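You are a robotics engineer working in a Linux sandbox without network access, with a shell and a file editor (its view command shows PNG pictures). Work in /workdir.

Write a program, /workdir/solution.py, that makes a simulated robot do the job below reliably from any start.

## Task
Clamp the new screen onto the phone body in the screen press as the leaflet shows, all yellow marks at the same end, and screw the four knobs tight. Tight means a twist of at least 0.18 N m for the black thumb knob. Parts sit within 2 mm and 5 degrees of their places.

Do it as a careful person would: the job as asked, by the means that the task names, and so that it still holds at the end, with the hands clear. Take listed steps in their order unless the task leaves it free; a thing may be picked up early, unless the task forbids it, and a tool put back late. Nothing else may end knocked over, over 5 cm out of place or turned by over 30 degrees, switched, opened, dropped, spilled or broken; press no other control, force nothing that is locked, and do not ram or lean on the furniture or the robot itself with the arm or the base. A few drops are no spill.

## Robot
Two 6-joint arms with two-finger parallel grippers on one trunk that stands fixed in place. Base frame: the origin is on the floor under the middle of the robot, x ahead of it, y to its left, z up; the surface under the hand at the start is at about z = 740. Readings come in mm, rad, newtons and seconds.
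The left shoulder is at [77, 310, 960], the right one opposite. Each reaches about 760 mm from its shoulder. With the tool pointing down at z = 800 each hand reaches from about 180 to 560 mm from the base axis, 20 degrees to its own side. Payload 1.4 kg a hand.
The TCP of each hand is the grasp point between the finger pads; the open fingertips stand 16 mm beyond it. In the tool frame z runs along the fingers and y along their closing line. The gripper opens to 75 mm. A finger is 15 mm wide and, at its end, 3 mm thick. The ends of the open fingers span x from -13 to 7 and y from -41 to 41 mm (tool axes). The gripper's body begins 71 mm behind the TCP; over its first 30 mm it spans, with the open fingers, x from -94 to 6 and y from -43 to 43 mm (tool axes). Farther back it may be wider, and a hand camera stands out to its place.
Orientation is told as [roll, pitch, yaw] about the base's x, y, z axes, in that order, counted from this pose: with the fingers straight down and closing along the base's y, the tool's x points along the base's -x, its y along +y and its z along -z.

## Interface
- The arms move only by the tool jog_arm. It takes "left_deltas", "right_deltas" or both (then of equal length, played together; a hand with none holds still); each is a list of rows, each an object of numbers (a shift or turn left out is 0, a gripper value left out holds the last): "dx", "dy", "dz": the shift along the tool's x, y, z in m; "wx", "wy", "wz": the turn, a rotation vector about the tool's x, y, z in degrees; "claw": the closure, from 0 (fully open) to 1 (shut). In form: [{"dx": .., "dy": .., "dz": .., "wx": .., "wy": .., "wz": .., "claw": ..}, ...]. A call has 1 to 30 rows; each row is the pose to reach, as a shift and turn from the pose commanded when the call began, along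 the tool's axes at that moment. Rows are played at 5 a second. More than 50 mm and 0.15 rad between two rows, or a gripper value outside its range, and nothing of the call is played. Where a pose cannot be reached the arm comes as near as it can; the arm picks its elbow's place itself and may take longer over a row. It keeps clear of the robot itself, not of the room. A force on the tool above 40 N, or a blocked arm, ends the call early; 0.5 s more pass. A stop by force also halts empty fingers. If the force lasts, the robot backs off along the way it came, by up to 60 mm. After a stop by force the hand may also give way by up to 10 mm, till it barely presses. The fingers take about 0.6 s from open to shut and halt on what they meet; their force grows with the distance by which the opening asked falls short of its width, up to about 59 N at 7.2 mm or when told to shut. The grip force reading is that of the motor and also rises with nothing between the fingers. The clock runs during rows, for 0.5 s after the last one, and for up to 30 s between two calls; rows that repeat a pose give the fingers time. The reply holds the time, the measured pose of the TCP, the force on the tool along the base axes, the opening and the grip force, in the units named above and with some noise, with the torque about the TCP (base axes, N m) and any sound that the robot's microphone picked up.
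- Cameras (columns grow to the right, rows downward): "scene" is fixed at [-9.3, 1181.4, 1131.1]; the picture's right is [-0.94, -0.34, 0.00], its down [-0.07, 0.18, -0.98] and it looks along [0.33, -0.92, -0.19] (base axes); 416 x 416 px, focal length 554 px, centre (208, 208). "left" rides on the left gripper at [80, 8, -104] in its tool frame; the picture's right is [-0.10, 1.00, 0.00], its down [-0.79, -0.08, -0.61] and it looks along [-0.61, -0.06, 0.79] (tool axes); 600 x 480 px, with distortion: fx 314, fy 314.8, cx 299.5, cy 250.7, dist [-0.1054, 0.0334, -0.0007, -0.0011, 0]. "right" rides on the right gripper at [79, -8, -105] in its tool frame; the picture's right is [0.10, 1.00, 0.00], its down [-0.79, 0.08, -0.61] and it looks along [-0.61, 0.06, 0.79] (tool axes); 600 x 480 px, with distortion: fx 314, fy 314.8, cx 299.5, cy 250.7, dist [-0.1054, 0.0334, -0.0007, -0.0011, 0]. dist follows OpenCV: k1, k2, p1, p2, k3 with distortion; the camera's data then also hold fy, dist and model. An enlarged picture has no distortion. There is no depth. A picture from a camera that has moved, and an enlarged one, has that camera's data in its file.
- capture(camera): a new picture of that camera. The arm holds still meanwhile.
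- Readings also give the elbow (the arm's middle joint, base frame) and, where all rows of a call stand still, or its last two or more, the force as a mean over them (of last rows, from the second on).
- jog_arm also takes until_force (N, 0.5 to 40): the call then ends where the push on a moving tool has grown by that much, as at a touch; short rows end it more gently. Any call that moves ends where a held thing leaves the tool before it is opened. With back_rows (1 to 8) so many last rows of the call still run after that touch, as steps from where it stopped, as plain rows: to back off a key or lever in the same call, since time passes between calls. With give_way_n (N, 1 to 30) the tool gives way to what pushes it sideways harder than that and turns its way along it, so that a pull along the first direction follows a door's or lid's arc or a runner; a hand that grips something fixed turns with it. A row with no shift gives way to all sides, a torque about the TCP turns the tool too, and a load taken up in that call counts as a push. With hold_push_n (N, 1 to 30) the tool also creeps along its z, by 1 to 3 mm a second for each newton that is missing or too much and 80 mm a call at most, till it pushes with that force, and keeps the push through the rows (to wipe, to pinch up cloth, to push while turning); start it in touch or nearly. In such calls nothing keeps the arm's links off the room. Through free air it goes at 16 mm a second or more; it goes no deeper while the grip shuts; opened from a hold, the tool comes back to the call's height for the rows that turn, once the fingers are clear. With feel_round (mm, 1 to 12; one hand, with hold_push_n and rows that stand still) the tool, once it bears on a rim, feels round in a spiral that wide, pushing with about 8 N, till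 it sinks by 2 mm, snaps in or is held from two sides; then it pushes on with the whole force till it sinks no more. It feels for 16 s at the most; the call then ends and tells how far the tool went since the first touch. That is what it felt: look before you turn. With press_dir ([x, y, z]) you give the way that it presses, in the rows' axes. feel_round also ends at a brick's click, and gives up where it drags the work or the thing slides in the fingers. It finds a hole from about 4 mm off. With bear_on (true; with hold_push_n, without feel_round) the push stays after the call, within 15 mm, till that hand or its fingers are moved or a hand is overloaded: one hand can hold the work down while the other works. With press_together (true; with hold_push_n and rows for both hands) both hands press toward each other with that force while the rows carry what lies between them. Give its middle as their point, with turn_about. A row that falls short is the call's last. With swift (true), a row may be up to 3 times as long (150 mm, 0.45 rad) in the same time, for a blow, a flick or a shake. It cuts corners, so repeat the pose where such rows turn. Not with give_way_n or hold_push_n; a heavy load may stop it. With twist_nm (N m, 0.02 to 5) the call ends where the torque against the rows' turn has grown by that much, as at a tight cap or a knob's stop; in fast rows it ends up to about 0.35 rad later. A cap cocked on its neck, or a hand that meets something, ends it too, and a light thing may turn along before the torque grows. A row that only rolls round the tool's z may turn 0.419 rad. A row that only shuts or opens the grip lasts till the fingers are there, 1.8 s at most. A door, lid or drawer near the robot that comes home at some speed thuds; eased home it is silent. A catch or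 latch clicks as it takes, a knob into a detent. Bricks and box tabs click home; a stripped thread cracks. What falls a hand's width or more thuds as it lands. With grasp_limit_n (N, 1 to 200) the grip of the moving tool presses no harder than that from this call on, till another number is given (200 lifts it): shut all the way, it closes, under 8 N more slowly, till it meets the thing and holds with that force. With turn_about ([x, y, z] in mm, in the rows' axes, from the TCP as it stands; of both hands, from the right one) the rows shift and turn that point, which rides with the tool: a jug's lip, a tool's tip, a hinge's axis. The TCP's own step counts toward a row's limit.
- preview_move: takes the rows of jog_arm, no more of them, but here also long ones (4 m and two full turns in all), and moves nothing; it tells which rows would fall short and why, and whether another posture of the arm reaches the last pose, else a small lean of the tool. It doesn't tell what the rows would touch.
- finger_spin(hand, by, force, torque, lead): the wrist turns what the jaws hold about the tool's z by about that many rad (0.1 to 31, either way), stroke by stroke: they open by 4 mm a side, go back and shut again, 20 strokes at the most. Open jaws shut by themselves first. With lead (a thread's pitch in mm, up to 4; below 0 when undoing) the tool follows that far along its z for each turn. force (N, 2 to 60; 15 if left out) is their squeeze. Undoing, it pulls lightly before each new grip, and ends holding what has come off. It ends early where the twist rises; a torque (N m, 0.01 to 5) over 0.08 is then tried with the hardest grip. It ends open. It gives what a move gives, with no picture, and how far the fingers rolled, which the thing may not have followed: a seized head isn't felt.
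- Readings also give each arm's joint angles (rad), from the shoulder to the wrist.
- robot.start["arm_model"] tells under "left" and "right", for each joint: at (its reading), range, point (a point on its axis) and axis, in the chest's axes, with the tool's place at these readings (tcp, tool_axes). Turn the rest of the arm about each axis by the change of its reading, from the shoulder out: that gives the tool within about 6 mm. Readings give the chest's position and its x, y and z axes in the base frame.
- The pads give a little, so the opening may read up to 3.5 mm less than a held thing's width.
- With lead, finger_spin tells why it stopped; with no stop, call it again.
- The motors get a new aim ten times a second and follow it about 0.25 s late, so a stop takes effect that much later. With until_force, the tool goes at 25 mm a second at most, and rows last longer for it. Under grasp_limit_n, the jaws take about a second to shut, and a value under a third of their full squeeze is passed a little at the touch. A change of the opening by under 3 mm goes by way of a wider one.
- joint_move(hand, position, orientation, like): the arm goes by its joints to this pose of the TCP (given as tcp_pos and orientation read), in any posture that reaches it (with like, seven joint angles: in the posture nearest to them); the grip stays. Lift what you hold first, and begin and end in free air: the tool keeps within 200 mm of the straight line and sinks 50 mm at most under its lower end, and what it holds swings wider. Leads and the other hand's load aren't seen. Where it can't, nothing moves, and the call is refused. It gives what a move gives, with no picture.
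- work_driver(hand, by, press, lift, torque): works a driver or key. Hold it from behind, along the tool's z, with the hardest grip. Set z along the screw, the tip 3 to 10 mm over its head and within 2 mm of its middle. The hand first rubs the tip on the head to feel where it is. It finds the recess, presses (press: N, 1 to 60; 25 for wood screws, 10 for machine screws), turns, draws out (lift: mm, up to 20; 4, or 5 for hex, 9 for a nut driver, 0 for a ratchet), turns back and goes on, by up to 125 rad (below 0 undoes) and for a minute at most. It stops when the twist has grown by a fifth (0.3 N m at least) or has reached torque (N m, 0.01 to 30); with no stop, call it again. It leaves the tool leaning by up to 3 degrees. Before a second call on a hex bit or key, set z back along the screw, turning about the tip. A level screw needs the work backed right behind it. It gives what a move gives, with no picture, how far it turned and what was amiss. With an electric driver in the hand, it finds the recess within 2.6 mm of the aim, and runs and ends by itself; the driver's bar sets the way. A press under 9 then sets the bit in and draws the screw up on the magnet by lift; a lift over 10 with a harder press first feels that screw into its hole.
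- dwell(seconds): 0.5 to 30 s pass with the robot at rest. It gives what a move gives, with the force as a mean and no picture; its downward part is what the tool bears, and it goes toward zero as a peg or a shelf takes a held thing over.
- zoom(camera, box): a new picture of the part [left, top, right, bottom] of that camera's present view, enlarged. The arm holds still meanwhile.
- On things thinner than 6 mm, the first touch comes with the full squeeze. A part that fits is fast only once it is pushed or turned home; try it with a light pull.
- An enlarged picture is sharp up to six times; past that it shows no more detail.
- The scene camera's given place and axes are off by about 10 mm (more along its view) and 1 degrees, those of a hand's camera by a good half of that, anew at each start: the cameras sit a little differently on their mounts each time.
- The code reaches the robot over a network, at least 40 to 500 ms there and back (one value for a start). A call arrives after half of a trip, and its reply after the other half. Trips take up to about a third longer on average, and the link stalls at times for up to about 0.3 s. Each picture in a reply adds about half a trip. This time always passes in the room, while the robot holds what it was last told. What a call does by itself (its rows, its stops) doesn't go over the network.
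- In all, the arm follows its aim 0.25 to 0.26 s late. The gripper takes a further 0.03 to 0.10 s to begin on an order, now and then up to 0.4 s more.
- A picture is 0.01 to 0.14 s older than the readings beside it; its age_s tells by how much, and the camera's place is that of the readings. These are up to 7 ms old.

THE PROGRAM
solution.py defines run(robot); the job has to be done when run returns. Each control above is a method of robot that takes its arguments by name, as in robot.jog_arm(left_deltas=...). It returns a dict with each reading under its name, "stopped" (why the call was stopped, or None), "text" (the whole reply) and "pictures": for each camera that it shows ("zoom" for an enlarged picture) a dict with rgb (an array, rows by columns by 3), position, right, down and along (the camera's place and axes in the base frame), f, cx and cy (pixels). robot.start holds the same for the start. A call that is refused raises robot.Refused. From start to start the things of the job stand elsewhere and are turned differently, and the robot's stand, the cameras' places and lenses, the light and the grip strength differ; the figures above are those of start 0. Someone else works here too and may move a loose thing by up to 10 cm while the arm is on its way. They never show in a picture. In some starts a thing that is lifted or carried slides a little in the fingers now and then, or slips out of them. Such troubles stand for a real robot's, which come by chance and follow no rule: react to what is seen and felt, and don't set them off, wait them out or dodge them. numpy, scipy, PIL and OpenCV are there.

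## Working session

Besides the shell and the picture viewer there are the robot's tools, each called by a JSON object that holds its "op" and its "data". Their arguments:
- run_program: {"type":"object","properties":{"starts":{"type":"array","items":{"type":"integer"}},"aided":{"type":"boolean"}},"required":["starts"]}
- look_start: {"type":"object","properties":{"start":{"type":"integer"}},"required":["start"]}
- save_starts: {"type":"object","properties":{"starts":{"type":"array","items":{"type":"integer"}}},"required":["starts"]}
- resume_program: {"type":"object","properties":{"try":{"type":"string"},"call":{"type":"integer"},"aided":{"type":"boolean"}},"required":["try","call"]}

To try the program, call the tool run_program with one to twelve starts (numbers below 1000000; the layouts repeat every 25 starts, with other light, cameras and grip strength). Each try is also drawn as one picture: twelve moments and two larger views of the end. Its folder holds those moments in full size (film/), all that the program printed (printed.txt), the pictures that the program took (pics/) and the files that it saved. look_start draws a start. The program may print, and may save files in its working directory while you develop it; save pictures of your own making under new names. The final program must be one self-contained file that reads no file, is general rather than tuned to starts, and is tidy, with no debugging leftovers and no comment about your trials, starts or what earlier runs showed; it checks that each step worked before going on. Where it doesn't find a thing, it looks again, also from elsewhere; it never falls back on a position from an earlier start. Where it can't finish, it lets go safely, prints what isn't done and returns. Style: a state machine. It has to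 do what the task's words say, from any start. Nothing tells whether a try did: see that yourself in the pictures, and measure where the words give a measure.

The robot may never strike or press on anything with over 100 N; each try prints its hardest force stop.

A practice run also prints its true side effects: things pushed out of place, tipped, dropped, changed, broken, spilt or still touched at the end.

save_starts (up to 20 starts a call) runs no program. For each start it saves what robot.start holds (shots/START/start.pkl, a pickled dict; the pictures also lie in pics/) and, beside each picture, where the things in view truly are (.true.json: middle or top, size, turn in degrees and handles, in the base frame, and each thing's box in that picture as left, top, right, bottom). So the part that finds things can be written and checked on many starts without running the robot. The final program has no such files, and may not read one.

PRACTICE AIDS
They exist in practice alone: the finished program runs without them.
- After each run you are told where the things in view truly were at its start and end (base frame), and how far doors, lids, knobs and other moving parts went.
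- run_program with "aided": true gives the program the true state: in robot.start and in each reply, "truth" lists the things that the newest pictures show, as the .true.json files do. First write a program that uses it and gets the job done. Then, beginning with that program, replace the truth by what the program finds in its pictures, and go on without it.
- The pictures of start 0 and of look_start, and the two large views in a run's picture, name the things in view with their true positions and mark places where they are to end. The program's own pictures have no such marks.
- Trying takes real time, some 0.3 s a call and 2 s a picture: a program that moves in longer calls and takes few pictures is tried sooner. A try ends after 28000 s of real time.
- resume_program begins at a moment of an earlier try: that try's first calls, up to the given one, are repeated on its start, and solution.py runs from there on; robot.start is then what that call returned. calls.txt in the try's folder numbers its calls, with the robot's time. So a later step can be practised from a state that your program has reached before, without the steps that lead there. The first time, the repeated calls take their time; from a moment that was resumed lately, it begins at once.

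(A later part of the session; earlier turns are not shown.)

```bash
cd /workdir && wc -l src/*.py && cat src/00_head.py src/50_arm.py
```

```text
   20 src/00_head.py
  114 src/10_geom.py
  105 src/20_kin.py
  208 src/30_shapes.py
  374 src/40_vision.py
  246 src/50_arm.py
  280 src/60_plan.py
  617 src/70_job.py
 1964 total
"""Clamps a new screen onto a phone body in the screen press.

The leaflet's order is: pad, phone body, screen, press plate, two bars, four collars, four knobs.
The left hand assembles; what it cannot take as it lies is first set down anew by either hand.
Things are found by colour and then measured by fitting their edges in the hand cameras' pictures.
Lengths are in mm and angles in rad; a pose is a 4 x 4 matrix in the robot's base frame.
"""
from dataclasses import dataclass
from enum import Enum, auto
from functools import cached_property, lru_cache
from itertools import combinations, product

import cv2
import numpy as np
from scipy.linalg import block_diag
from scipy.ndimage import gaussian_filter1d
from scipy.optimize import least_squares
from scipy.spatial import ConvexHull
from scipy.spatial.transform import Rotation

# ---------------------------------------------------------------- moving

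# How far each joint's command has to lead for the joint to keep sliding.
FRICTION = np.array([2, 26, 16, 15, 12, 10]) * 1e-3
# A shake that dies away leaves the wrist joints at their command, whatever their friction.
WRIST_SHAKE = np.outer([30, 30, -22, -22, 15, 15, -9, -9, 0], [0, 0, 0, 1, 1, 0.8]) * 1e-3
ROW_SHIFT, ROW_TURN, MOST_ROWS = 48.0, 0.145, 30
TRAVEL_Z = PRESS_Z + STUD_TOP + 35


class Setback(Exception):
    """A step did not work out."""


class Arm:
    """Drives one arm joint by joint, and knows how its readings differ from the truth."""

    def __init__(self, robot, side):
        self.robot, self.side, self.sign = robot, side, 1 if side == "left" else -1
        self.offsets = np.zeros(6)          # true joint angles less read ones
        self.sag = np.zeros(3)              # how far the load keeps the wrist joints from their command
        self.least_y = -490.0               # how far to the right it may go
        self.note(robot.start)
        self.command = self.angles.copy()
        picture = robot.start["pictures"].get(side) or robot.capture(camera=side)["pictures"][side]
        self.lens = Lens(picture)
        self.read_mount = inverse(forward(self.sign, self.angles)) @ camera_pose(picture)
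        self.mount = self.read_mount        # the camera's true pose from the fingertips

    @property
    def joints(self):
        return self.angles + self.offsets

    @property
    def tip(self):
        return forward(self.sign, self.joints)

    def note(self, reply):
        """Takes in the readings of a reply. The tool's position is read more finely than the joints."""
        read = np.array(reply[self.side + "_joint angles"])
        self.angles = np.array([-self.sign * read[0], read[1], read[3], read[4],
                                self.sign * (read[5] - np.pi / 2), -self.sign * read[6]])
        turn = Rotation.from_euler("xyz", reply[self.side + "_orientation"]).as_matrix() @ FINGERS_DOWN
        self.sharpen(pose(reply[self.side + "_tcp_pos"], turn) @ pose(TIP_IN_TOOL), 6e-4, 6e-4)
        self.time, self.gap = reply["t"], reply[self.side + "_finger_gap"]
        self.force = np.array(reply[self.side + "_force"])
        self.torque = np.array(reply[self.side + "_torque"])

    def sharpen(self, read_tip, turn_noise, joint_noise):
        weights = 1 / np.repeat([0.1, turn_noise], 3)
        system = np.vstack([jacobian(self.sign, self.angles) * weights[:, None], np.eye(6) / joint_noise])
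        gaps = np.r_[difference(read_tip, forward(self.sign, self.angles)) * weights, np.zeros(6)]
        self.angles = self.angles + np.linalg.lstsq(system, gaps, rcond=None)[0]

    def tcp_at(self, angles):
        return forward(self.sign, angles) @ pose(-TIP_IN_TOOL)

    def steps_between(self, start, end, shift, turn):
        change = difference(self.tcp_at(end), self.tcp_at(start))
        return max(norm(change[:3]) / shift, norm(change[3:]) / turn, abs(end - start).max() / (1.5 * turn))

    def send(self, commands, gap=None, **options):
        """Plays joint commands as rows. Gives the reason if the robot stopped early."""
        rows = [self.command]
        for command in commands:
            count = int(1.02 * self.steps_between(rows[-1], command, ROW_SHIFT, ROW_TURN)) + 1
            rows += list(np.linspace(rows[-1], command, count + 1)[1:])
        claw = {} if gap is None else {"claw": float(np.clip(1 - gap / FULL_GAP, 0, 1))}
        for first in range(1, len(rows), MOST_ROWS):
            origin, deltas = inverse(self.tcp_at(self.command)), []
            for row in rows[first:first + MOST_ROWS]:
                step = origin @ self.tcp_at(row)
                values = np.r_[step[:3, 3] / 1000, rot_vector(step[:3, :3]) / DEG].tolist()
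                deltas.append(dict(zip(("dx", "dy", "dz", "wx", "wy", "wz"), values), **claw))
            reply = self.robot.jog_arm(**{self.side + "_deltas": deltas}, **options)
            self.command = rows[first + len(deltas) - 1]
            self.note(reply)
            if reply["stopped"] or "out of reach" in reply["text"]:
                self.anchor()
                return reply["stopped"] or "out of reach"
        return None

    def play(self, commands, gap=None, **options):
        stopped = self.send(commands, gap, **options)
        if stopped:
            raise Setback(f"the {self.side} arm stopped: {stopped}")

    def anchor(self):
        """Makes the present pose the commanded one, so that rows count from a known pose."""
        self.command, tcp = self.angles.copy(), self.tcp_at(self.angles)
        orientation = Rotation.from_matrix(tcp[:3, :3] @ FINGERS_DOWN).as_euler("xyz")
        self.note(self.robot.joint_move(hand=self.side, position=tcp[:3, 3].tolist(), orientation=orientation.tolist()))

    def led(self, path):
        """The commands that make the joints follow the path in spite of their friction."""
        path = np.array(path) - self.offsets
        lead, commands = np.zeros(6), []
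        for before, row in zip([self.angles, *path], path):
            lead = np.clip(lead + (row - before) / 3e-3, -1, 1)
            commands.append(row + lead * FRICTION)
        return commands

    def follow(self, waypoints, gap=None, pace=1.0):
        """Eases through waypoints of joint angles and comes to rest, with slack joints, at the last."""
        waypoints = np.array([self.joints, *waypoints])
        lengths = [self.steps_between(a, b, 40 * pace, 0.13 * pace) + 1e-6 for a, b in zip(waypoints, waypoints[1:])]
        marks = np.r_[0, np.cumsum(lengths)]
        count = int(marks[-1]) + 3
        speeds = np.minimum(1, np.minimum(np.arange(1, count + 1) / 2, np.arange(count, 0, -1) / 4))
        times = np.cumsum(speeds) / speeds.sum() * marks[-1]
        commands = self.led(np.array([np.interp(times, marks, column) for column in waypoints.T]).T)
        self.play(commands + [commands[-1], waypoints[-1] - self.offsets], gap)

    def at_height(self, joints, z, point=(0, 0, 0)):
        """The joints with the shoulder alone turned so that a point of the hand lies at the height z."""
        joints = np.array(joints)
        axis = toward(joints[0] + np.pi / 2)
        pivot = np.array([SHOULDER_X, self.sign * SHOULDER_Y, SHOULDER_Z]) + toward(joints[0]) * SHOULDER_OUT
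        for _ in range(4):
            here = apply(forward(self.sign, joints), point)
            joints[1] += np.clip((z - here[2]) / min(np.cross(axis, here - pivot)[2], -50), -0.4, 0.4)
        return joints

    def plumb(self, joints, z, step):
        """A path that takes the fingertips to the height z, straight up or down as far as the arm's reach allows."""
        path, start = [joints], forward(self.sign, joints)[2, 3]
        for height in np.linspace(start, z, int(abs(z - start) / step) + 2)[1:]:
            tip = forward(self.sign, path[-1])
            straight = joints_for(self.sign, moved(tip, (max(0.1 - trunk_room(tip), 0), 0, height - tip[2, 3])))
            path.append(self.at_height(path[-1], height) if straight is None else straight)
        return path

    def travel(self, goal, gap=None, z=TRAVEL_Z, pace=1.0):
        """Goes up to the height z, across, and down to the goal."""
        def raised(joints):
            return self.plumb(joints, max(z, forward(self.sign, joints)[2, 3]), 25)

        up, down = raised(self.joints), raised(goal)[::-1]
        across = [raised(joints)[-1] for joints in np.linspace(up[-1], down[0], 8)]
        self.follow(up + across + down, gap, pace)
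        self.sag = np.zeros(3)

    def rise(self, height):
        self.follow(self.plumb(self.joints, self.tip[2, 3] + height, 10), pace=0.25)

    def lower(self, z):
        """Lowers the fingertips straight toward z and leaves them bearing on what they meet."""
        commands = self.led(self.plumb(self.joints, z, 3))
        self.play(commands + commands[-1:] * 2)

    def swing(self, z, point=(0, 0, 0)):
        """Moves a point of the hand toward the height z by the shoulder alone, friction holding the other joints.

        The arm is so soft that it bears on what it meets with about a newton for each 3 mm that are left."""
        depth = apply(self.tip, point)[2] - z
        goal = self.at_height(self.joints, z, point) - self.offsets
        commands = np.tile(self.command, (int(abs(depth) / 3) + 2, 1))
        commands[:, 1] = np.linspace(self.angles[1], goal[1], len(commands)) + (1 if depth > 0 else -1.25) * FRICTION[1]
        self.play([*commands, commands[-1]])

    def landing(self, want, point):
        """The joints that, by shoulder and wrist alone, give a point of the hand its place and yaw in the pose `want`."""
        joints, free, matched = self.joints, [1, 3, 4, 5], [0, 1, 2, 5]
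        for _ in range(4):
            miss = difference(want @ pose(point), forward(self.sign, joints) @ pose(point))
            joints[free] += np.linalg.solve(jacobian(self.sign, joints, point)[np.ix_(matched, free)], miss[matched])
        return joints

    def aim(self, want, point, within, radius):
        """Sets the arm so that swinging down brings a point of the hand to its place in the pose `want`.

        Only the wrist can make small steps, so the whole arm moves only if the wrist would tilt the hand too much."""
        target = apply(want, point)
        goal, _ = nearest_joints(self.sign, want, target, 12 * DEG)
        if goal is None:
            raise Setback("the place is out of reach")
        if norm(difference(forward(self.sign, self.landing(want, point)), forward(self.sign, goal))[3:]) > 2 * DEG:
            self.follow([self.at_height(goal, max(apply(self.tip, point)[2], target[2] + 14), point)], pace=0.25)
        for shakes in range(10):
            miss = difference(forward(self.sign, self.at_height(self.joints, target[2], point)) @ pose(point), want @ pose(point))
            if norm(miss[:3]) + abs(miss[5]) * radius < within * (1 + shakes / 8):
                break
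            wrist = (self.landing(want, point) - self.offsets)[3:]
            self.play(np.r_[self.command[0], self.angles[1], self.command[2], wrist + self.sag] + WRIST_SHAKE)
            self.sag += 0.35 * (wrist - self.angles[3:])

    def relax(self):
        self.play([self.angles])

    def set_gap(self, gap, **options):
        self.play([self.angles] * 3, gap, **options)

    def look(self, point=None, radius=None, box=None):
        """A view from the hand's camera: all of it, or enlarged around a point."""
        if point is not None:
            seen = apply(inverse(self.tip @ self.mount), point)
            half = np.clip(self.lens.focal[0] * radius / max(seen[2], 50), 40, 240) * np.array([1.25, 1])
            centre = np.clip(self.lens.project(seen), half, self.lens.size - half)
            box = np.r_[centre - half, centre + half].round().astype(int).tolist() if half[1] < 200 else None
        if box is None:
            picture = self.robot.capture(camera=self.side)["pictures"][self.side]
        else:
            picture = self.robot.zoom(camera=self.side, box=box)["pictures"]["zoom"]
        self.sharpen(camera_pose(picture) @ inverse(self.read_mount), 3e-4, 2e-3)
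        tip = self.tip
        return View(picture, tip @ self.mount, [solid.at(tip) for solid in hand_solids(round(self.gap))[:-1]])

    def posture(self, tip):
        """The joints for this pose of the fingertips; None if it is out of reach or too near the wall."""
        joints = joints_for(self.sign, tip)
        return joints if joints is not None and rightmost(tip, joints) > self.least_y else None

    def viewpoint(self, point, distance, yaw, lean):
        """The joints from which the point shows at this distance, clear of the fingers; None if there are none."""
        turn = tool_rotation(yaw, lean)
        return self.posture(pose(point - turn @ apply(self.mount, distance * unit([0, -0.36, 1])), turn))


def calibrate(arms, sightings, tips, press):
    """Finds the joint offsets, the camera mounts and the press's pose.

    A sighting is an arm, its read angles and the press's pose from its camera; tips are in the cameras' frames."""
    of_an_arm = np.r_[np.array([0.7, 1, 1, 2.3, 2.3, 2.3]) * DEG, np.full(3, 7.0), np.full(3, 0.6 * DEG)]
    spreads = np.r_[np.tile(of_an_arm, len(arms)), 100, 100, 1, 1]

    def unpack(scaled):
        values = scaled * spreads
        own = {arm: (part[:6], moved(arm.read_mount, part[6:9], part[9:]))
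               for arm, part in zip(arms, values[:-4].reshape(-1, 12))}
        return own, moved(press, values[-4:-1], EZ * values[-1])

    def misfit(scaled):
        own, frame = unpack(scaled)
        rows = [apply(own[arm][1], tip) / 0.15 for arm, tip in tips.items()]
        for arm, angles, seen in sightings:
            offsets, mount = own[arm]
            error = difference(forward(arm.sign, angles + offsets) @ mount @ seen, frame) / np.repeat([1, 0.3 * DEG], 3)
            rows.append(error / (1 + error @ error / 25) ** 0.25)
        return np.concatenate([scaled, *rows])

    own, frame = unpack(least_squares(misfit, np.zeros(len(spreads)), max_nfev=15).x)
    for arm in arms:
        arm.offsets, arm.mount = own[arm]
    return frame
```

```bash
cd /workdir && cat src/70_job.py | head -480
```

```text
# ---------------------------------------------------------------- the job

class State(Enum):
    CALIBRATE = auto()
    SURVEY = auto()
    CHOOSE = auto()
    MEASURE = auto()
    PICK = auto()
    SET_DOWN = auto()
    INSERT = auto()
    START_KNOB = auto()
    RUN_DOWN = auto()
    VERIFY = auto()
    TIGHTEN = auto()
    INSPECT = auto()
    RECOVER = auto()
    LEAVE = auto()
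    END = auto()


PRESS_LOOKOUTS = [(520, 100), (520, -50), (450, 220), (400, 50), (580, 160), (450, -180)]
SURVEY_POINTS = [(610, 110), (470, 100), (320, 110), (320, 330), (470, 330), (610, 330)]
FINGERTIP_POSES = [(290, 405, 0), (260, 350, -5), (270, 280, -10), (260, 215, -5), (260, 150, -5)]     # x, y, lean
FINGERTIP_BOX = [155, 120, 445, 300]
SEARCH = [(0, 0), (0, 0), (-1.2, 0), (1.2, 0), (0, 0), (-0.7, 1), (-0.7, -1), (0.7, 1), (0.7, -1), (-2.5, 0), (2.5, 0)]
FULL_GRIP, SPIN_GRIP = 200, 20     # N
RUN_DOWN_Z = KNOB.seat_z        # a knob that goes lower on its own tips its bar
TIGHT_TWIST, WRIST_FRICTION = 0.18, 0.09     # N m
EMPTY_GAP = 5
MOST_SETBACKS, MOST_SURVEYS, MOST_ROUNDS, MOST_SECONDS = 40, 6, 14, 4400


class Job:
    """Each state has a method of its name, which gives the next state or raises a Setback."""

    def __init__(self, robot):
        self.robot, self.bench = robot, Bench()
        self.left, self.right = self.arms = Arm(robot, "left"), Arm(robot, "right")
        self.arm = None             # the arm that is at work; the other one is parked
        self.part = self.grasp = None
        self.holding = False
        self.board_colours = {}
        self.calibrated = self.press_lost = False
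        self.setbacks = self.surveys = self.rounds = 0

    def after_setback(self, state):
        self.setbacks += 1
        if state in (State.PICK, State.SET_DOWN):
            self.bench.failed_tips.append(self.grasp.tip)
        if state is State.LEAVE:
            return State.END
        return State.LEAVE if self.effort > (1.1 if self.holding else 1) else State.RECOVER

    def left_undone(self):
        missing = [f"{kind.name} not in the press" for kind in LEAFLET for _ in self.bench.free_seats(kind)]
        return missing + ["knob not tight" for knob in self.knobs if not knob.tight]

    @property
    def effort(self):
        """How much of the allowed setbacks or time is used up."""
        return max(self.setbacks / MOST_SETBACKS, *(arm.time / MOST_SECONDS for arm in self.arms))

    @property
    def knobs(self):
        return [part for part in self.bench.shape.seated if part.kind is KNOB]

    # ------------------------------------------------------------ states

    def calibrate(self):
        """Finds the press, and from many views of it how each arm's readings are off."""
        bench, tips, sightings = self.bench, {}, []
        for arm in self.arms:
            arm.anchor()
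            self.park(arm)
        for arm in self.arms:
            self.use(arm)
            tips[arm] = self.find_fingertips()
            arm.mount = moved(arm.read_mount, -apply(arm.read_mount, tips[arm]))
            view, fit = self.find_press()
            prior = level(np.r_[fit.frame[:2, 3], PRESS_Z], heading(fit.frame[:3, 0]))
            for joints in [None, *self.varied_viewpoints(prior[:3, 3])]:
                if joints is not None:
                    arm.travel(joints, z=TRAVEL_Z + 15)
                    view = arm.look(bench.press[:3, 3], 115)
                    guesses = [moved(bench.press, EZ * z, EZ * yaw * DEG) for z in (-10, 0, 10) for yaw in (-3, 0, 3)]
                    loose = spread_of(30, 30, 6, 6)
                    fit = refine([view], bench.shape, locate([view], bench.shape, guesses, loose, 35).frame, loose, 2)
                if fit.good(0.7):
                    sightings.append((arm, arm.angles, inverse(view.frame) @ fit.frame))
                    bench.press = bench.board = calibrate(self.arms, sightings, tips, prior)
            if sum(sighting[0] is arm for sighting in sightings) < (3 if self.setbacks else 5):
                raise Setback(f"the {arm.side} camera has too few good views of the press")
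        self.right.least_y = bench.board[1, 3] - CLEAR_OF_WALL
        self.calibrated = True
        return State.SURVEY

    def survey(self):
        """Looks over the whole bench, each time from other places."""
        self.bench.loose, self.bench.mistaken = [], []
        nudge, yaw = 40 * toward(2.0 * self.surveys) * min(self.surveys, 1), 0.4 * np.sin(2.0 * self.surveys)
        self.surveys += 1
        for arm in (self.right, self.left):
            self.use(arm)
            views = [self.look_from_above(np.array([x, arm.sign * y, TABLE_Z]) + nudge, 340, yaw) for x, y in SURVEY_POINTS]
            views = [view for view in views if view is not None]
            self.board_colours[arm] = board_colour(views, self.bench.board)
            for view in views:
                self.note_parts(view)
        return State.CHOOSE

    def choose(self):
        kind = next((kind for kind in LEAFLET if self.bench.free_seats(kind)), None)
        if self.effort > 1:
            return State.LEAVE
        if any(knob.frame[2, 3] > RUN_DOWN_Z + 0.3 for knob in self.knobs):
            return State.RUN_DOWN
        if kind is None:
            return State.TIGHTEN if self.left_undone() and self.rounds < MOST_ROUNDS else State.LEAVE
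        least = SURE if self.surveys < 2 else 0.7 if self.surveys < 3 else 0
        candidates = [part for part in self.bench.loose if part.kind is kind and part.score > least]
        if not candidates:
            return State.SURVEY if self.surveys < MOST_SURVEYS else State.LEAVE
        self.part = max(candidates, key=lambda part: part.score)
        return State.MEASURE

    def measure(self):
        """Finds from two near views how the chosen part lies, and plans how to take it."""
        part, kind, bench = self.part, self.part.kind, self.bench
        arm = self.use(self.left if part.middle[1] > -60 + (part.middle[0] - 400) / 3 else self.right)
        views, frame = [], None
        for joints in self.stereo_viewpoints(part.middle, 225 + kind.length / 4, (48 if kind is KNOB else 30) * DEG):
            arm.travel(joints, FULL_GAP)
            views.append(arm.look(part.middle, kind.length / 2 + 28))
        fit = views and find_lie(views, kind, part.frame)
        if fit and fit.good(0.75 if kind is COLLAR else 0.6):
            frame = marked_end_first(views, kind, fit.frame) if kind in MARKED else fit.frame
        if frame is None or bench.is_seated(Part(kind, frame), 3 if kind.flat else 10):
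            bench.loose.remove(part)
            bench.mistaken.append(part)
            if part.score > SURE:
                self.look_around(part.middle)
            return State.CHOOSE
        part.frame, part.score = stood_up(kind, frame), MEASURED
        if kind is not KNOB and any(self.confirm_seated(seat) for seat in bench.seats_under(part)):
            return State.CHOOSE
        self.grasp = bench.plan(self.left, self.right, part)
        if self.grasp is None:
            bench.loose.remove(part)
            raise Setback(f"a {kind.name} cannot be reached")
        return State.PICK

    def pick(self):
        part, kind, grasp = self.part, self.part.kind, self.grasp
        arm = self.use(grasp.arm)
        self.straddle()
        grasp.grip = grasp.taken = settled(kind, inverse(arm.tip) @ stood_up(kind, part.frame))
        self.holding = True
        arm.set_gap(0, grasp_limit_n=FULL_GRIP)
        self.check_hold()
        arm.rise(40)
        self.check_hold()
        self.sight_grip(arm.look(apply(arm.tip @ grasp.grip, kind.middle), kind.length / 2 + 20))
        if grasp.seat is None:
            return State.SET_DOWN
        return State.START_KNOB if kind is KNOB else State.INSERT

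    def set_down(self):
        """Puts the held part where the left hand can take it well, or else back where it was."""
        arm, grasp = self.arm, self.grasp
        joints = self.bench.to_ground(arm, self.part, grasp.grip, self.left)
        joints = grasp.joints if joints is None else joints
        grasp.tip, grasp.seat = forward(arm.sign, joints), None
        arm.travel(arm.at_height(joints, grasp.tip[2, 3] + 14), pace=0.6)
        if arm.gap < EMPTY_GAP:
            raise Setback(f"the {self.part.kind.name} has slipped out of the fingers")
        arm.aim(grasp.tip, np.zeros(3), 5, 25)
        arm.swing(grasp.tip[2, 3] - 6)
        self.let_go()
        self.part.set_downs += 1
        self.setbacks += self.part.set_downs > 2
        return State.LEAVE if self.effort > 1 else State.MEASURE

    def insert(self):
        """Sets the held part on its pins or studs, aiming anew from each touch until it slides down them."""
        arm, kind = self.arm, self.part.kind
        self.hover()
        for offset in SEARCH:
            self.touch_down(offset)
            if self.height_in_press() > kind.entry_z - 1.2:
                arm.swing(arm.tip[2, 3] + 9)
            elif self.slide_home():
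                self.let_go()
                return State.VERIFY
            else:
                arm.rise(kind.entry_z + 14 - self.height_in_press())
                self.sight_work()
        raise Setback(f"the {kind.name} does not go in")

    def start_knob(self):
        """Sets the knob on its stud and turns it under a light push, until a light pull no longer lifts it."""
        arm = self.arm
        for offset in SEARCH:
            self.hover()
            self.touch_down(offset)
            stud = apply(self.bench.press, self.grasp.seat[:3, 3])
            tips = [moved(turned_about(arm.tip, stud, -EZ * turn), -6 * EZ) for turn in np.linspace(0, FIRST_TURN, 13)[1:]]
            commands = arm.led([self.reach(tip) for tip in tips])
            arm.play(commands + commands[-1:])
            if self.is_stuck():
                return self.leave_on_thread()
        raise Setback("the knob does not find its thread")

    def run_down(self):
        """Turns the highest knob down until it is about to bear on its collar."""
        arm, knob = self.left, max(self.knobs, key=lambda knob: knob.frame[2, 3])
        longest = self.go_to_knob(knob)
        for _ in range(40):
            left = (knob.frame[2, 3] - RUN_DOWN_Z) / THREAD_PITCH * 2 * np.pi
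            if left < 20 * DEG:
                return State.INSPECT
            path = longest[:int(left / STROKE_STEP) + 2]
            self.take_knob(path[0], SPIN_GRIP)
            if self.turn_knob(knob, arm.led(path[1:])):
                raise Setback("the fingers slipped off the knob")
            back = arm.led(path[-2::-1])
            arm.play([arm.command, *back, back[-1], path[0] - arm.offsets], SPIN_GAP)
        raise Setback("the knob does not run down")

    def verify(self):
        if not self.confirm_seated(self.grasp.seat):
            raise Setback(f"the {self.part.kind.name} does not sit in its place")
        return State.CHOOSE

    def tighten(self):
        """One stroke for each knob in turn, so that the bars stay level. The twist is read after each short step."""
        self.rounds += 1
        for knob in [knob for knob in self.knobs if not knob.tight]:
            path = self.go_to_knob(knob)
            self.take_knob(path[0], FULL_GRIP)
            commands = self.arm.led(path[1:])
            for first in range(0, len(commands) - 1, 2):
                slipped_off = self.turn_knob(knob, commands[first:first + 2])
                knob.hard_steps += self.arm.torque[2] > TIGHT_TWIST + WRIST_FRICTION
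                if knob.tight or slipped_off:
                    break
            self.arm.relax()
            self.arm.set_gap(SPIN_GAP)
        return State.CHOOSE if self.left_undone() else State.INSPECT

    def inspect(self):
        """Sees whether each knob is on its stud, and as far down as its turns say."""
        unseen = self.knobs
        for side in (0, 1):
            if unseen:
                view = self.overlook_press(side)
                unseen = [knob for knob in unseen if not self.sight_seated(knob, view)]
        for knob in unseen:
            self.bench.shape.seated.remove(knob)
            self.look_around(apply(self.bench.press, knob.middle))
        return State.CHOOSE

    def recover(self):
        """Gets the hand clear, and finds again what may have moved."""
        arm, bench, part = self.arm, self.bench, self.part
        if not self.calibrated:
            return State.CALIBRATE
        near_ground = arm.tip[2, 3] < bench.ground_z(arm.tip[:3, 3]) + 15
        if not self.holding:
            arm.set_gap(max(arm.gap, SPIN_GAP))
        elif arm.gap < EMPTY_GAP or near_ground and not self.has_hold():
            self.let_go()
            part.frame[2, 3] = bench.ground_z(part.middle)
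        elif self.is_stuck():
            if part.kind is KNOB and self.grasp.seat is not None and self.height_in_press() > KNOB.seat_z:
                return self.leave_on_thread()
            self.let_go()
        arm.rise(max(TRAVEL_Z - arm.tip[2, 3], 10))
        if self.press_lost:
            frame = self.find_press()[1].frame
            bench.press, self.press_lost = level(np.r_[frame[:2, 3], PRESS_Z], heading(frame[:3, 0])), False
        if self.holding:
            return State.SET_DOWN
        if part not in bench.loose:
            return State.INSPECT
        self.look_around(part.middle)
        return State.CHOOSE

    def leave(self):
        if self.holding:
            self.arm.swing(self.bench.ground_z(self.arm.tip[:3, 3]))
            self.let_go()
        elif self.arm is not None:
            self.arm.set_gap(max(self.arm.gap, SPIN_GAP))
        for arm in self.arms:
            self.park(arm)
        return State.END

    # ------------------------------------------------------------ handling

    @staticmethod
    def park(arm):
        arm.travel(joints_for(arm.sign, pose((290, arm.sign * 405, 940), tool_rotation(0, 0))), FULL_GAP)

    def use(self, arm):
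        if self.arm not in (None, arm):
            self.park(self.arm)
        self.arm = arm
        return arm

    def straddle(self):
        """Brings the open fingers down on both sides of the part, correcting the aim by each miss."""
        arm, part, grasp = self.arm, self.part, self.grasp
        top, correction = part.rims[:, 2].max(), np.zeros(3)
        hover = arm.at_height(grasp.joints, top + 14)
        lookout = self.lookout_above(hover)
        arm.travel(lookout, grasp.gap)
        self.track_part(spread_of(6, 2.5, 1, 3), 14)
        if lookout is not hover:
            arm.follow([hover], pace=0.5)
        within = 5 if not part.kind.round else 3 if grasp.seat is None else 2
        for attempt in range(3):
            arm.aim(moved(grasp.tip, correction), np.zeros(3), within / 2.2, 25)
            arm.swing(grasp.tip[2, 3] - (6 if grasp.on_ground else 0))
            if grasp.seat is not None:
                self.track_part(spread_of(3, 1.5, 1, 2), 6)
            miss, middle_line = grasp.tip[:3, 3] - arm.tip[:3, 3], arm.tip[:3, :3] @ WEDGE
            beside = miss - middle_line * miss[2] / middle_line[2]
            ahead, across, _ = beside @ rot(EZ * yaw_of(arm.tip))
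            if abs(ahead) < within * (1 + attempt / 4) and abs(across) < 7 and -miss[2] < max(grasp.depth - 1, 3):
                return
            correction += 0.7 * beside
            arm.swing(top + 8)
        raise Setback(f"the fingers do not get down beside the {part.kind.name}")

    def has_hold(self):
        return -4 < self.arm.gap - self.grasp.width < 2.5

    def check_hold(self):
        if not self.has_hold():
            raise Setback(f"the {self.part.kind.name} is not held well")

    def is_stuck(self):
        """Pulls lightly on the held part."""
        arm, z = self.arm, self.arm.tip[2, 3]
        arm.swing(z + 16)
        if arm.tip[2, 3] > z + 9:
            return False
        arm.swing(z)
        return True

    def let_go(self):
        arm, part = self.arm, self.part
        arm.relax()
        part.frame = arm.tip @ self.grasp.grip
        arm.set_gap(max(arm.gap, part.kind.width - 2) + (10 if part.kind.flat else 16))
        self.holding = False
        arm.rise(45)

    def leave_on_thread(self):
        self.bench.loose.remove(self.part)
        z = THREAD_START - THREAD_PITCH * FIRST_TURN / (2 * np.pi)
        self.bench.shape.seated.append(Part(KNOB, moved(self.grasp.seat, EZ * z)))
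        self.let_go()
        return State.RUN_DOWN

    def reach(self, tip):
        joints, _ = nearest_joints(self.arm.sign, tip, tip[:3, 3], 3 * DEG)
        if joints is None:
            raise Setback("the place is out of reach")
        return joints

    def go_to_knob(self, knob):
        """Brings the open fingers over a seated knob. Gives the path of a stroke."""
        arm = self.use(self.left)
        path = self.bench.stroke(arm, knob)
        if len(path) > 3:
            arm.travel(arm.at_height(path[0], PRESS_Z + STUD_TOP + 25), SPIN_GAP, z=TRAVEL_Z - 10)
            self.sight_press(arm.look())
            path = self.bench.stroke(arm, knob)
        if len(path) <= 3:
            raise Setback("there is no room to turn a knob")
        return path

    def take_knob(self, joints, grip):
        arm, tip = self.arm, forward(self.arm.sign, joints)
        if norm(arm.tip[:3, 3] - tip[:3, 3]) > 4:
            arm.aim(tip, np.zeros(3), 2, 0)
            arm.swing(tip[2, 3])
            if arm.tip[2, 3] > tip[2, 3] + 4:
                arm.swing(2 * tip[2, 3] - arm.tip[2, 3])
        arm.play([arm.command], 0, grasp_limit_n=grip)
        if not -5 < arm.gap - KNOB.width < 2.5:
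            raise Setback("the knob is not between the fingers")

    def turn_knob(self, knob, commands):
        """Turns the held knob and keeps count of its height. Gives the reason if the robot stopped early."""
        yaw = yaw_of(self.arm.tip)
        stopped = self.arm.send(commands + commands[-1:])
        knob.frame = moved(knob.frame, -EZ * THREAD_PITCH * wrap(yaw - yaw_of(self.arm.tip)) / (2 * np.pi))
        return stopped

    def hover(self):
        arm, goal = self.arm, self.grasp.goal
        z = forward(arm.sign, goal)[2, 3] + 18
        arm.travel(arm.at_height(goal, z), z=z if norm(arm.tip[:3, 3] - forward(arm.sign, goal)[:3, 3]) < 30 else TRAVEL_Z, pace=0.6)
        self.sight_work()
        self.aim_at_seat((0, 0), 2.5)
        self.sight_work()

    def aim_at_seat(self, offset, within):
        """Aims the held part at its entry, or beside it by an offset ahead of and across the hand."""
        arm, kind, grasp = self.arm, self.part.kind, self.grasp
        yaw = yaw_of(forward(arm.sign, grasp.goal))
        entry = moved(self.bench.press @ moved(grasp.seat, EZ * kind.entry_z), rot(EZ * yaw)[:, :2] @ offset)
        arm.aim(hand_for(kind, entry, grasp.grip, yaw), grasp.grip[:3, 3], within, 0 if kind.round else 47)

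    def touch_down(self, offset):
        """Swings the held part down on its entry, or beside it by an offset."""
        arm, kind = self.arm, self.part.kind
        self.aim_at_seat(offset, 0.5 if kind is KNOB else 0.7)
        arm.swing(arm.tip[2, 3] - self.height_in_press() + kind.entry_z - 7.5)
        self.sight_work()

    def slide_home(self):
        """Lowers the part along its guides while the fingertips have room. Gives whether it can be let go."""
        arm, kind = self.arm, self.part.kind
        lowest = kind.seat_z + max(self.height_in_press() - (inverse(self.bench.press) @ arm.tip)[2, 3], 0)
        for beyond in (4, 8):
            if self.height_in_press() > lowest + 3:
                arm.lower(arm.tip[2, 3] - self.height_in_press() + lowest - beyond)
                if self.height_in_press() > lowest + 3:
                    arm.play(arm.command + WRIST_SHAKE)
                self.sight_work()
        underside = apply(inverse(self.bench.press) @ arm.tip @ self.grasp.grip, kind.rims * [1, 1, 0])
        return underside[:, 2].max() < max(lowest + 6, kind.entry_z - 5)

    def height_in_press(self):
        return (inverse(self.bench.press) @ self.arm.tip @ self.grasp.grip)[2, 3]

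    # ------------------------------------------------------------ looking

    def look_from_above(self, point, distance, yaw):
        options = (self.arm.viewpoint(point, distance, yaw, lean * DEG) for lean in range(0, 50, 4))
        joints = next((joints for joints in options if joints is not None), None)
        if joints is None:
            return None
        self.arm.travel(joints, None if self.holding else FULL_GAP)
        return self.arm.look()

    def varied_viewpoints(self, point):
        arm, options = self.arm, []
        for distance, yaw, lean in product((230, 270, 320, 370, 420), range(-80, 81, 20), range(-10, 61, 10)):
            joints = arm.viewpoint(point, distance, bearing(arm.sign, point) + yaw * DEG, lean * DEG)
            if joints is not None and forward(arm.sign, joints)[2, 3] > TRAVEL_Z + 15 and (distance < 350 or len(options) < 16):
                options.append(joints)
        chosen = [arm.joints]
        for _ in range(min(8, len(options))):
            chosen.append(max(options, key=lambda joints: norm((joints - np.array(chosen)) * [2, 1, 1, 1, 1, 0.4]).min()))
        return sorted(chosen[1:], key=lambda joints: joints[5])

    def stereo_viewpoints(self, point, distance, apart):
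        """The steepest view of a point, and one from about this angle beside it."""
        arm, options = self.arm, []
        for yaw, lean, farther in product(range(-60, 61, 20), range(-15, 51, 5), (0, 40, 80)):
            joints = arm.viewpoint(point, distance + farther, bearing(arm.sign, point) + yaw * DEG, lean * DEG)
            if joints is not None and forward(arm.sign, joints)[2, 3] > TRAVEL_Z - 10:
                ray = unit(apply(forward(arm.sign, joints), arm.mount[:3, 3]) - point)
                options.append((np.arccos(ray[2]) + abs(yaw) / 600 + farther / 250 + 0.1 * strain(joints), ray, joints))
        if not options:
            return ()
        _, first_ray, first = min(options, key=lambda option: option[0])
        second = min(options, key=lambda option: option[0] + 3 * abs(norm(option[1] - first_ray) - apart))[2]
        return first, second

    def find_fingertips(self):
        arm, views = self.arm, []
        for x, y, lean in FINGERTIP_POSES:
            arm.travel(joints_for(arm.sign, pose((x, arm.sign * y, 940), tool_rotation(0, lean * DEG))), FULL_GAP)
            views.append(arm.look(box=FINGERTIP_BOX))
        middles = [fingertips(pair, arm.read_mount) for pair in combinations(views, 2)]
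```

```bash
cd /workdir && sed -n 480,620p src/70_job.py
```

```text
        middles = [fingertips(pair, arm.read_mount) for pair in combinations(views, 2)]
        middles = [middle for middle in middles if middle is not None]
        if not middles:
            raise Setback(f"the {arm.side} camera does not show its fingertips")
        return np.median(middles, 0)

    def find_press(self):
        known = [] if self.bench.press is None else [self.bench.press[:2, 3]]
        for (x, y), (distance, aside) in product(known + PRESS_LOOKOUTS, ((350, 0), (310, 0.4))):
            point = np.array([x, y, PRESS_Z])
            view = self.look_from_above(point, distance, bearing(self.arm.sign, point) + aside)
            fit = view and spot_press(view, self.bench.shape)
            if fit:
                return view, fit
        raise Setback("the press is nowhere to be seen")

    def note_parts(self, view):
        bench = self.bench
        for new in spot_parts(view, self.board_colours[self.arm], bench.ground_z):
            if bench.is_seated(new, 15) or apply(inverse(bench.board), new.middle)[0] > BOARD_HALF[0] + 35:
                continue
            twins = new.twins_among(bench.loose)
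            if all(part.score < new.score for part in twins) and len(new.twins_among(bench.mistaken)) < 2:
                bench.loose = [part for part in bench.loose if part not in twins] + [new]

    def look_around(self, point):
        for aside in (-0.4, 0.4):
            view = self.look_from_above(point, 330, bearing(self.arm.sign, point) + aside)
            if view is not None:
                self.note_parts(view)

    def lookout_above(self, hover):
        """The lowest place above the hover from which the chosen part shows well, neither hidden nor edge-on."""
        arm, rims, blockers = self.arm, self.part.rims, self.bench.blockers(self.part)

        def merit(joints):
            camera = forward(arm.sign, joints) @ arm.mount
            eye, pictured = camera[:3, 3], arm.lens.covers(arm.lens.project(apply(inverse(camera), rims)), 20)
            steepness = unit(eye - self.grasp.tip[:3, 3])[2]
            return np.mean(pictured & in_sight(rims, eye, blockers)) + 2 * min(steepness, 0.47) - eye[2] / 300

        return max(arm.plumb(hover, max(TRAVEL_Z, forward(arm.sign, hover)[2, 3]) + 10, 10), key=merit)

    def track_part(self, spread, reach):
        """Finds the part between the open fingers, and moves the planned grasp along with it.

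        The farther from its expected place it is found, the better it has to fit."""
        part, kind, grasp = self.part, self.part.kind, self.grasp
        view = self.arm.look(part.middle, kind.length / 2 + 22)
        view.blockers += self.bench.blockers(part)
        guesses = [moved(part.frame, EZ * z) for z in range(-12, 13, 4) if abs(z) < reach]
        fit = locate([view], kind, guesses, spread, reach, keep=12)
        change = difference(fit.frame, part.frame)
        if not fit.good(0.5 + 0.4 * ramp(norm(change[:2]), 7, 15)):
            raise Setback(f"the {kind.name} is no longer where it was")
        grasp.tip = moved(turned_about(grasp.tip, part.frame[:3, 3], EZ * change[5]), change[:3])
        part.frame = fit.frame

    def sight_grip(self, view):
        """Finds how the part lies in the fingers. Its distance from the camera is kept unless it has slid."""
        tip, grasp, kind = self.arm.tip, self.grasp, self.part.kind
        axes = block_diag(tip[:3, :3], tip[:3, :3])
        spread = axes @ np.diag([1, 0.4, 1, 0.3 * DEG, 0.3 * DEG, 0.5 * DEG])
        sight = unit(apply(tip, grasp.taken[:3, 3]) - view.eye)
        spread[:3] -= 0.95 * np.outer(sight, sight) @ spread[:3]
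        fit = locate([view], kind, [tip @ grasp.taken], spread, 4)
        if not fit.good(0.75):
            guesses = [turned_about(tip @ grasp.taken, tip[:3, 3], tip[:3, 1] * turn * DEG) for turn in range(-24, 25, 4)]
            slid = locate([view], kind, guesses, axes @ np.diag([4, 0.4, 4, 0.5 * DEG, 5 * DEG, 0.5 * DEG]), 14)
            if slid.good(max(fit.share + 0.15, 0.6)):
                fit, grasp.taken = slid, inverse(tip) @ slid.frame
        if fit.good():
            grasp.grip = inverse(tip) @ fit.frame

    def sight_press(self, view):
        bench = self.bench
        guess = level(bench.press[:3, 3], heading(bench.press[:3, 0]))
        fit = locate([view], bench.shape, [moved(guess, EZ * z) for z in (0, -2.5, 2.5)], spread_of(3, 2, 0.4, 1), 7)
        if not fit.good():
            self.press_lost = True
            raise Setback("the press is no longer where it was")
        bench.press = fit.frame

    def overlook_press(self, side=0):
        arm, middle = self.use(self.left), apply(self.bench.press, EZ * 25)
        arm.travel(self.stereo_viewpoints(middle, 230, 30 * DEG)[side], FULL_GAP)
        view = arm.look(middle, 100)
        self.sight_press(view)
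        return view

    def confirm_seated(self, seat):
        """Sees whether the chosen part sits in the seat, and if so counts it as done."""
        placed = Part(self.part.kind, moved(seat, EZ * self.part.kind.seat_z))
        if not any(self.sight_seated(placed, self.overlook_press(side)) for side in (0, 1)):
            return False
        self.bench.loose.remove(self.part)
        self.bench.shape.seated.append(placed)
        return True

    def sight_seated(self, part, view):
        """Whether the part sits in its place in the press. A bar's pose and a knob's height are brought up to date."""
        bench, kind = self.bench, part.kind
        expected = bench.press @ part.frame
        if kind.round:
            view = self.arm.look(apply(expected, kind.middle), 35)
        fit = locate([view], kind, [expected], spread_of(0.1, 3, 0.3, 1) if kind is KNOB else spread_of(2, 0.3, 0.3, 1.5), 4)
        miss = difference(fit.frame, expected)[:3]
        if not fit.good() or norm(miss[:2]) > 2.2:
            return False
        if kind is KNOB:
            if miss[2] > 2.5:
                part.frame, part.hard_steps = moved(part.frame, EZ * miss[2]), 0
            return True
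        if kind is BAR:
            part.frame = inverse(bench.press) @ fit.frame
        caught = locate([view], kind, caught_poses(kind, expected), spread_of(2, 1, 1, 1.5), 4, keep=4)
        return miss[2] < 2.5 and caught.share < fit.share + 0.15

    def sight_work(self):
        arm, kind = self.arm, self.part.kind
        self.check_hold()
        centre = apply(arm.tip, self.grasp.grip[:3, 3])
        view = arm.look(centre - EZ * 15, 75 if kind.round else 200)
        self.sight_grip(arm.look(centre, 28) if kind.round else view)
        view.blockers += kind.solids(arm.tip @ self.grasp.grip)
        self.sight_press(view)


def run(robot):
    job, state = Job(robot), State.CALIBRATE
    while state is not State.END:
        try:
            state = getattr(job, state.name.lower())()
        except Exception as setback:        # a Setback, a refused call or a fit that broke down
            print(f"{state.name.lower()}: {setback}")
            state = job.after_setback(state)
    undone = job.left_undone()
    print("Not done: " + "; ".join(undone) if undone else "Done: the screen is clamped and the four knobs are tight.")
```

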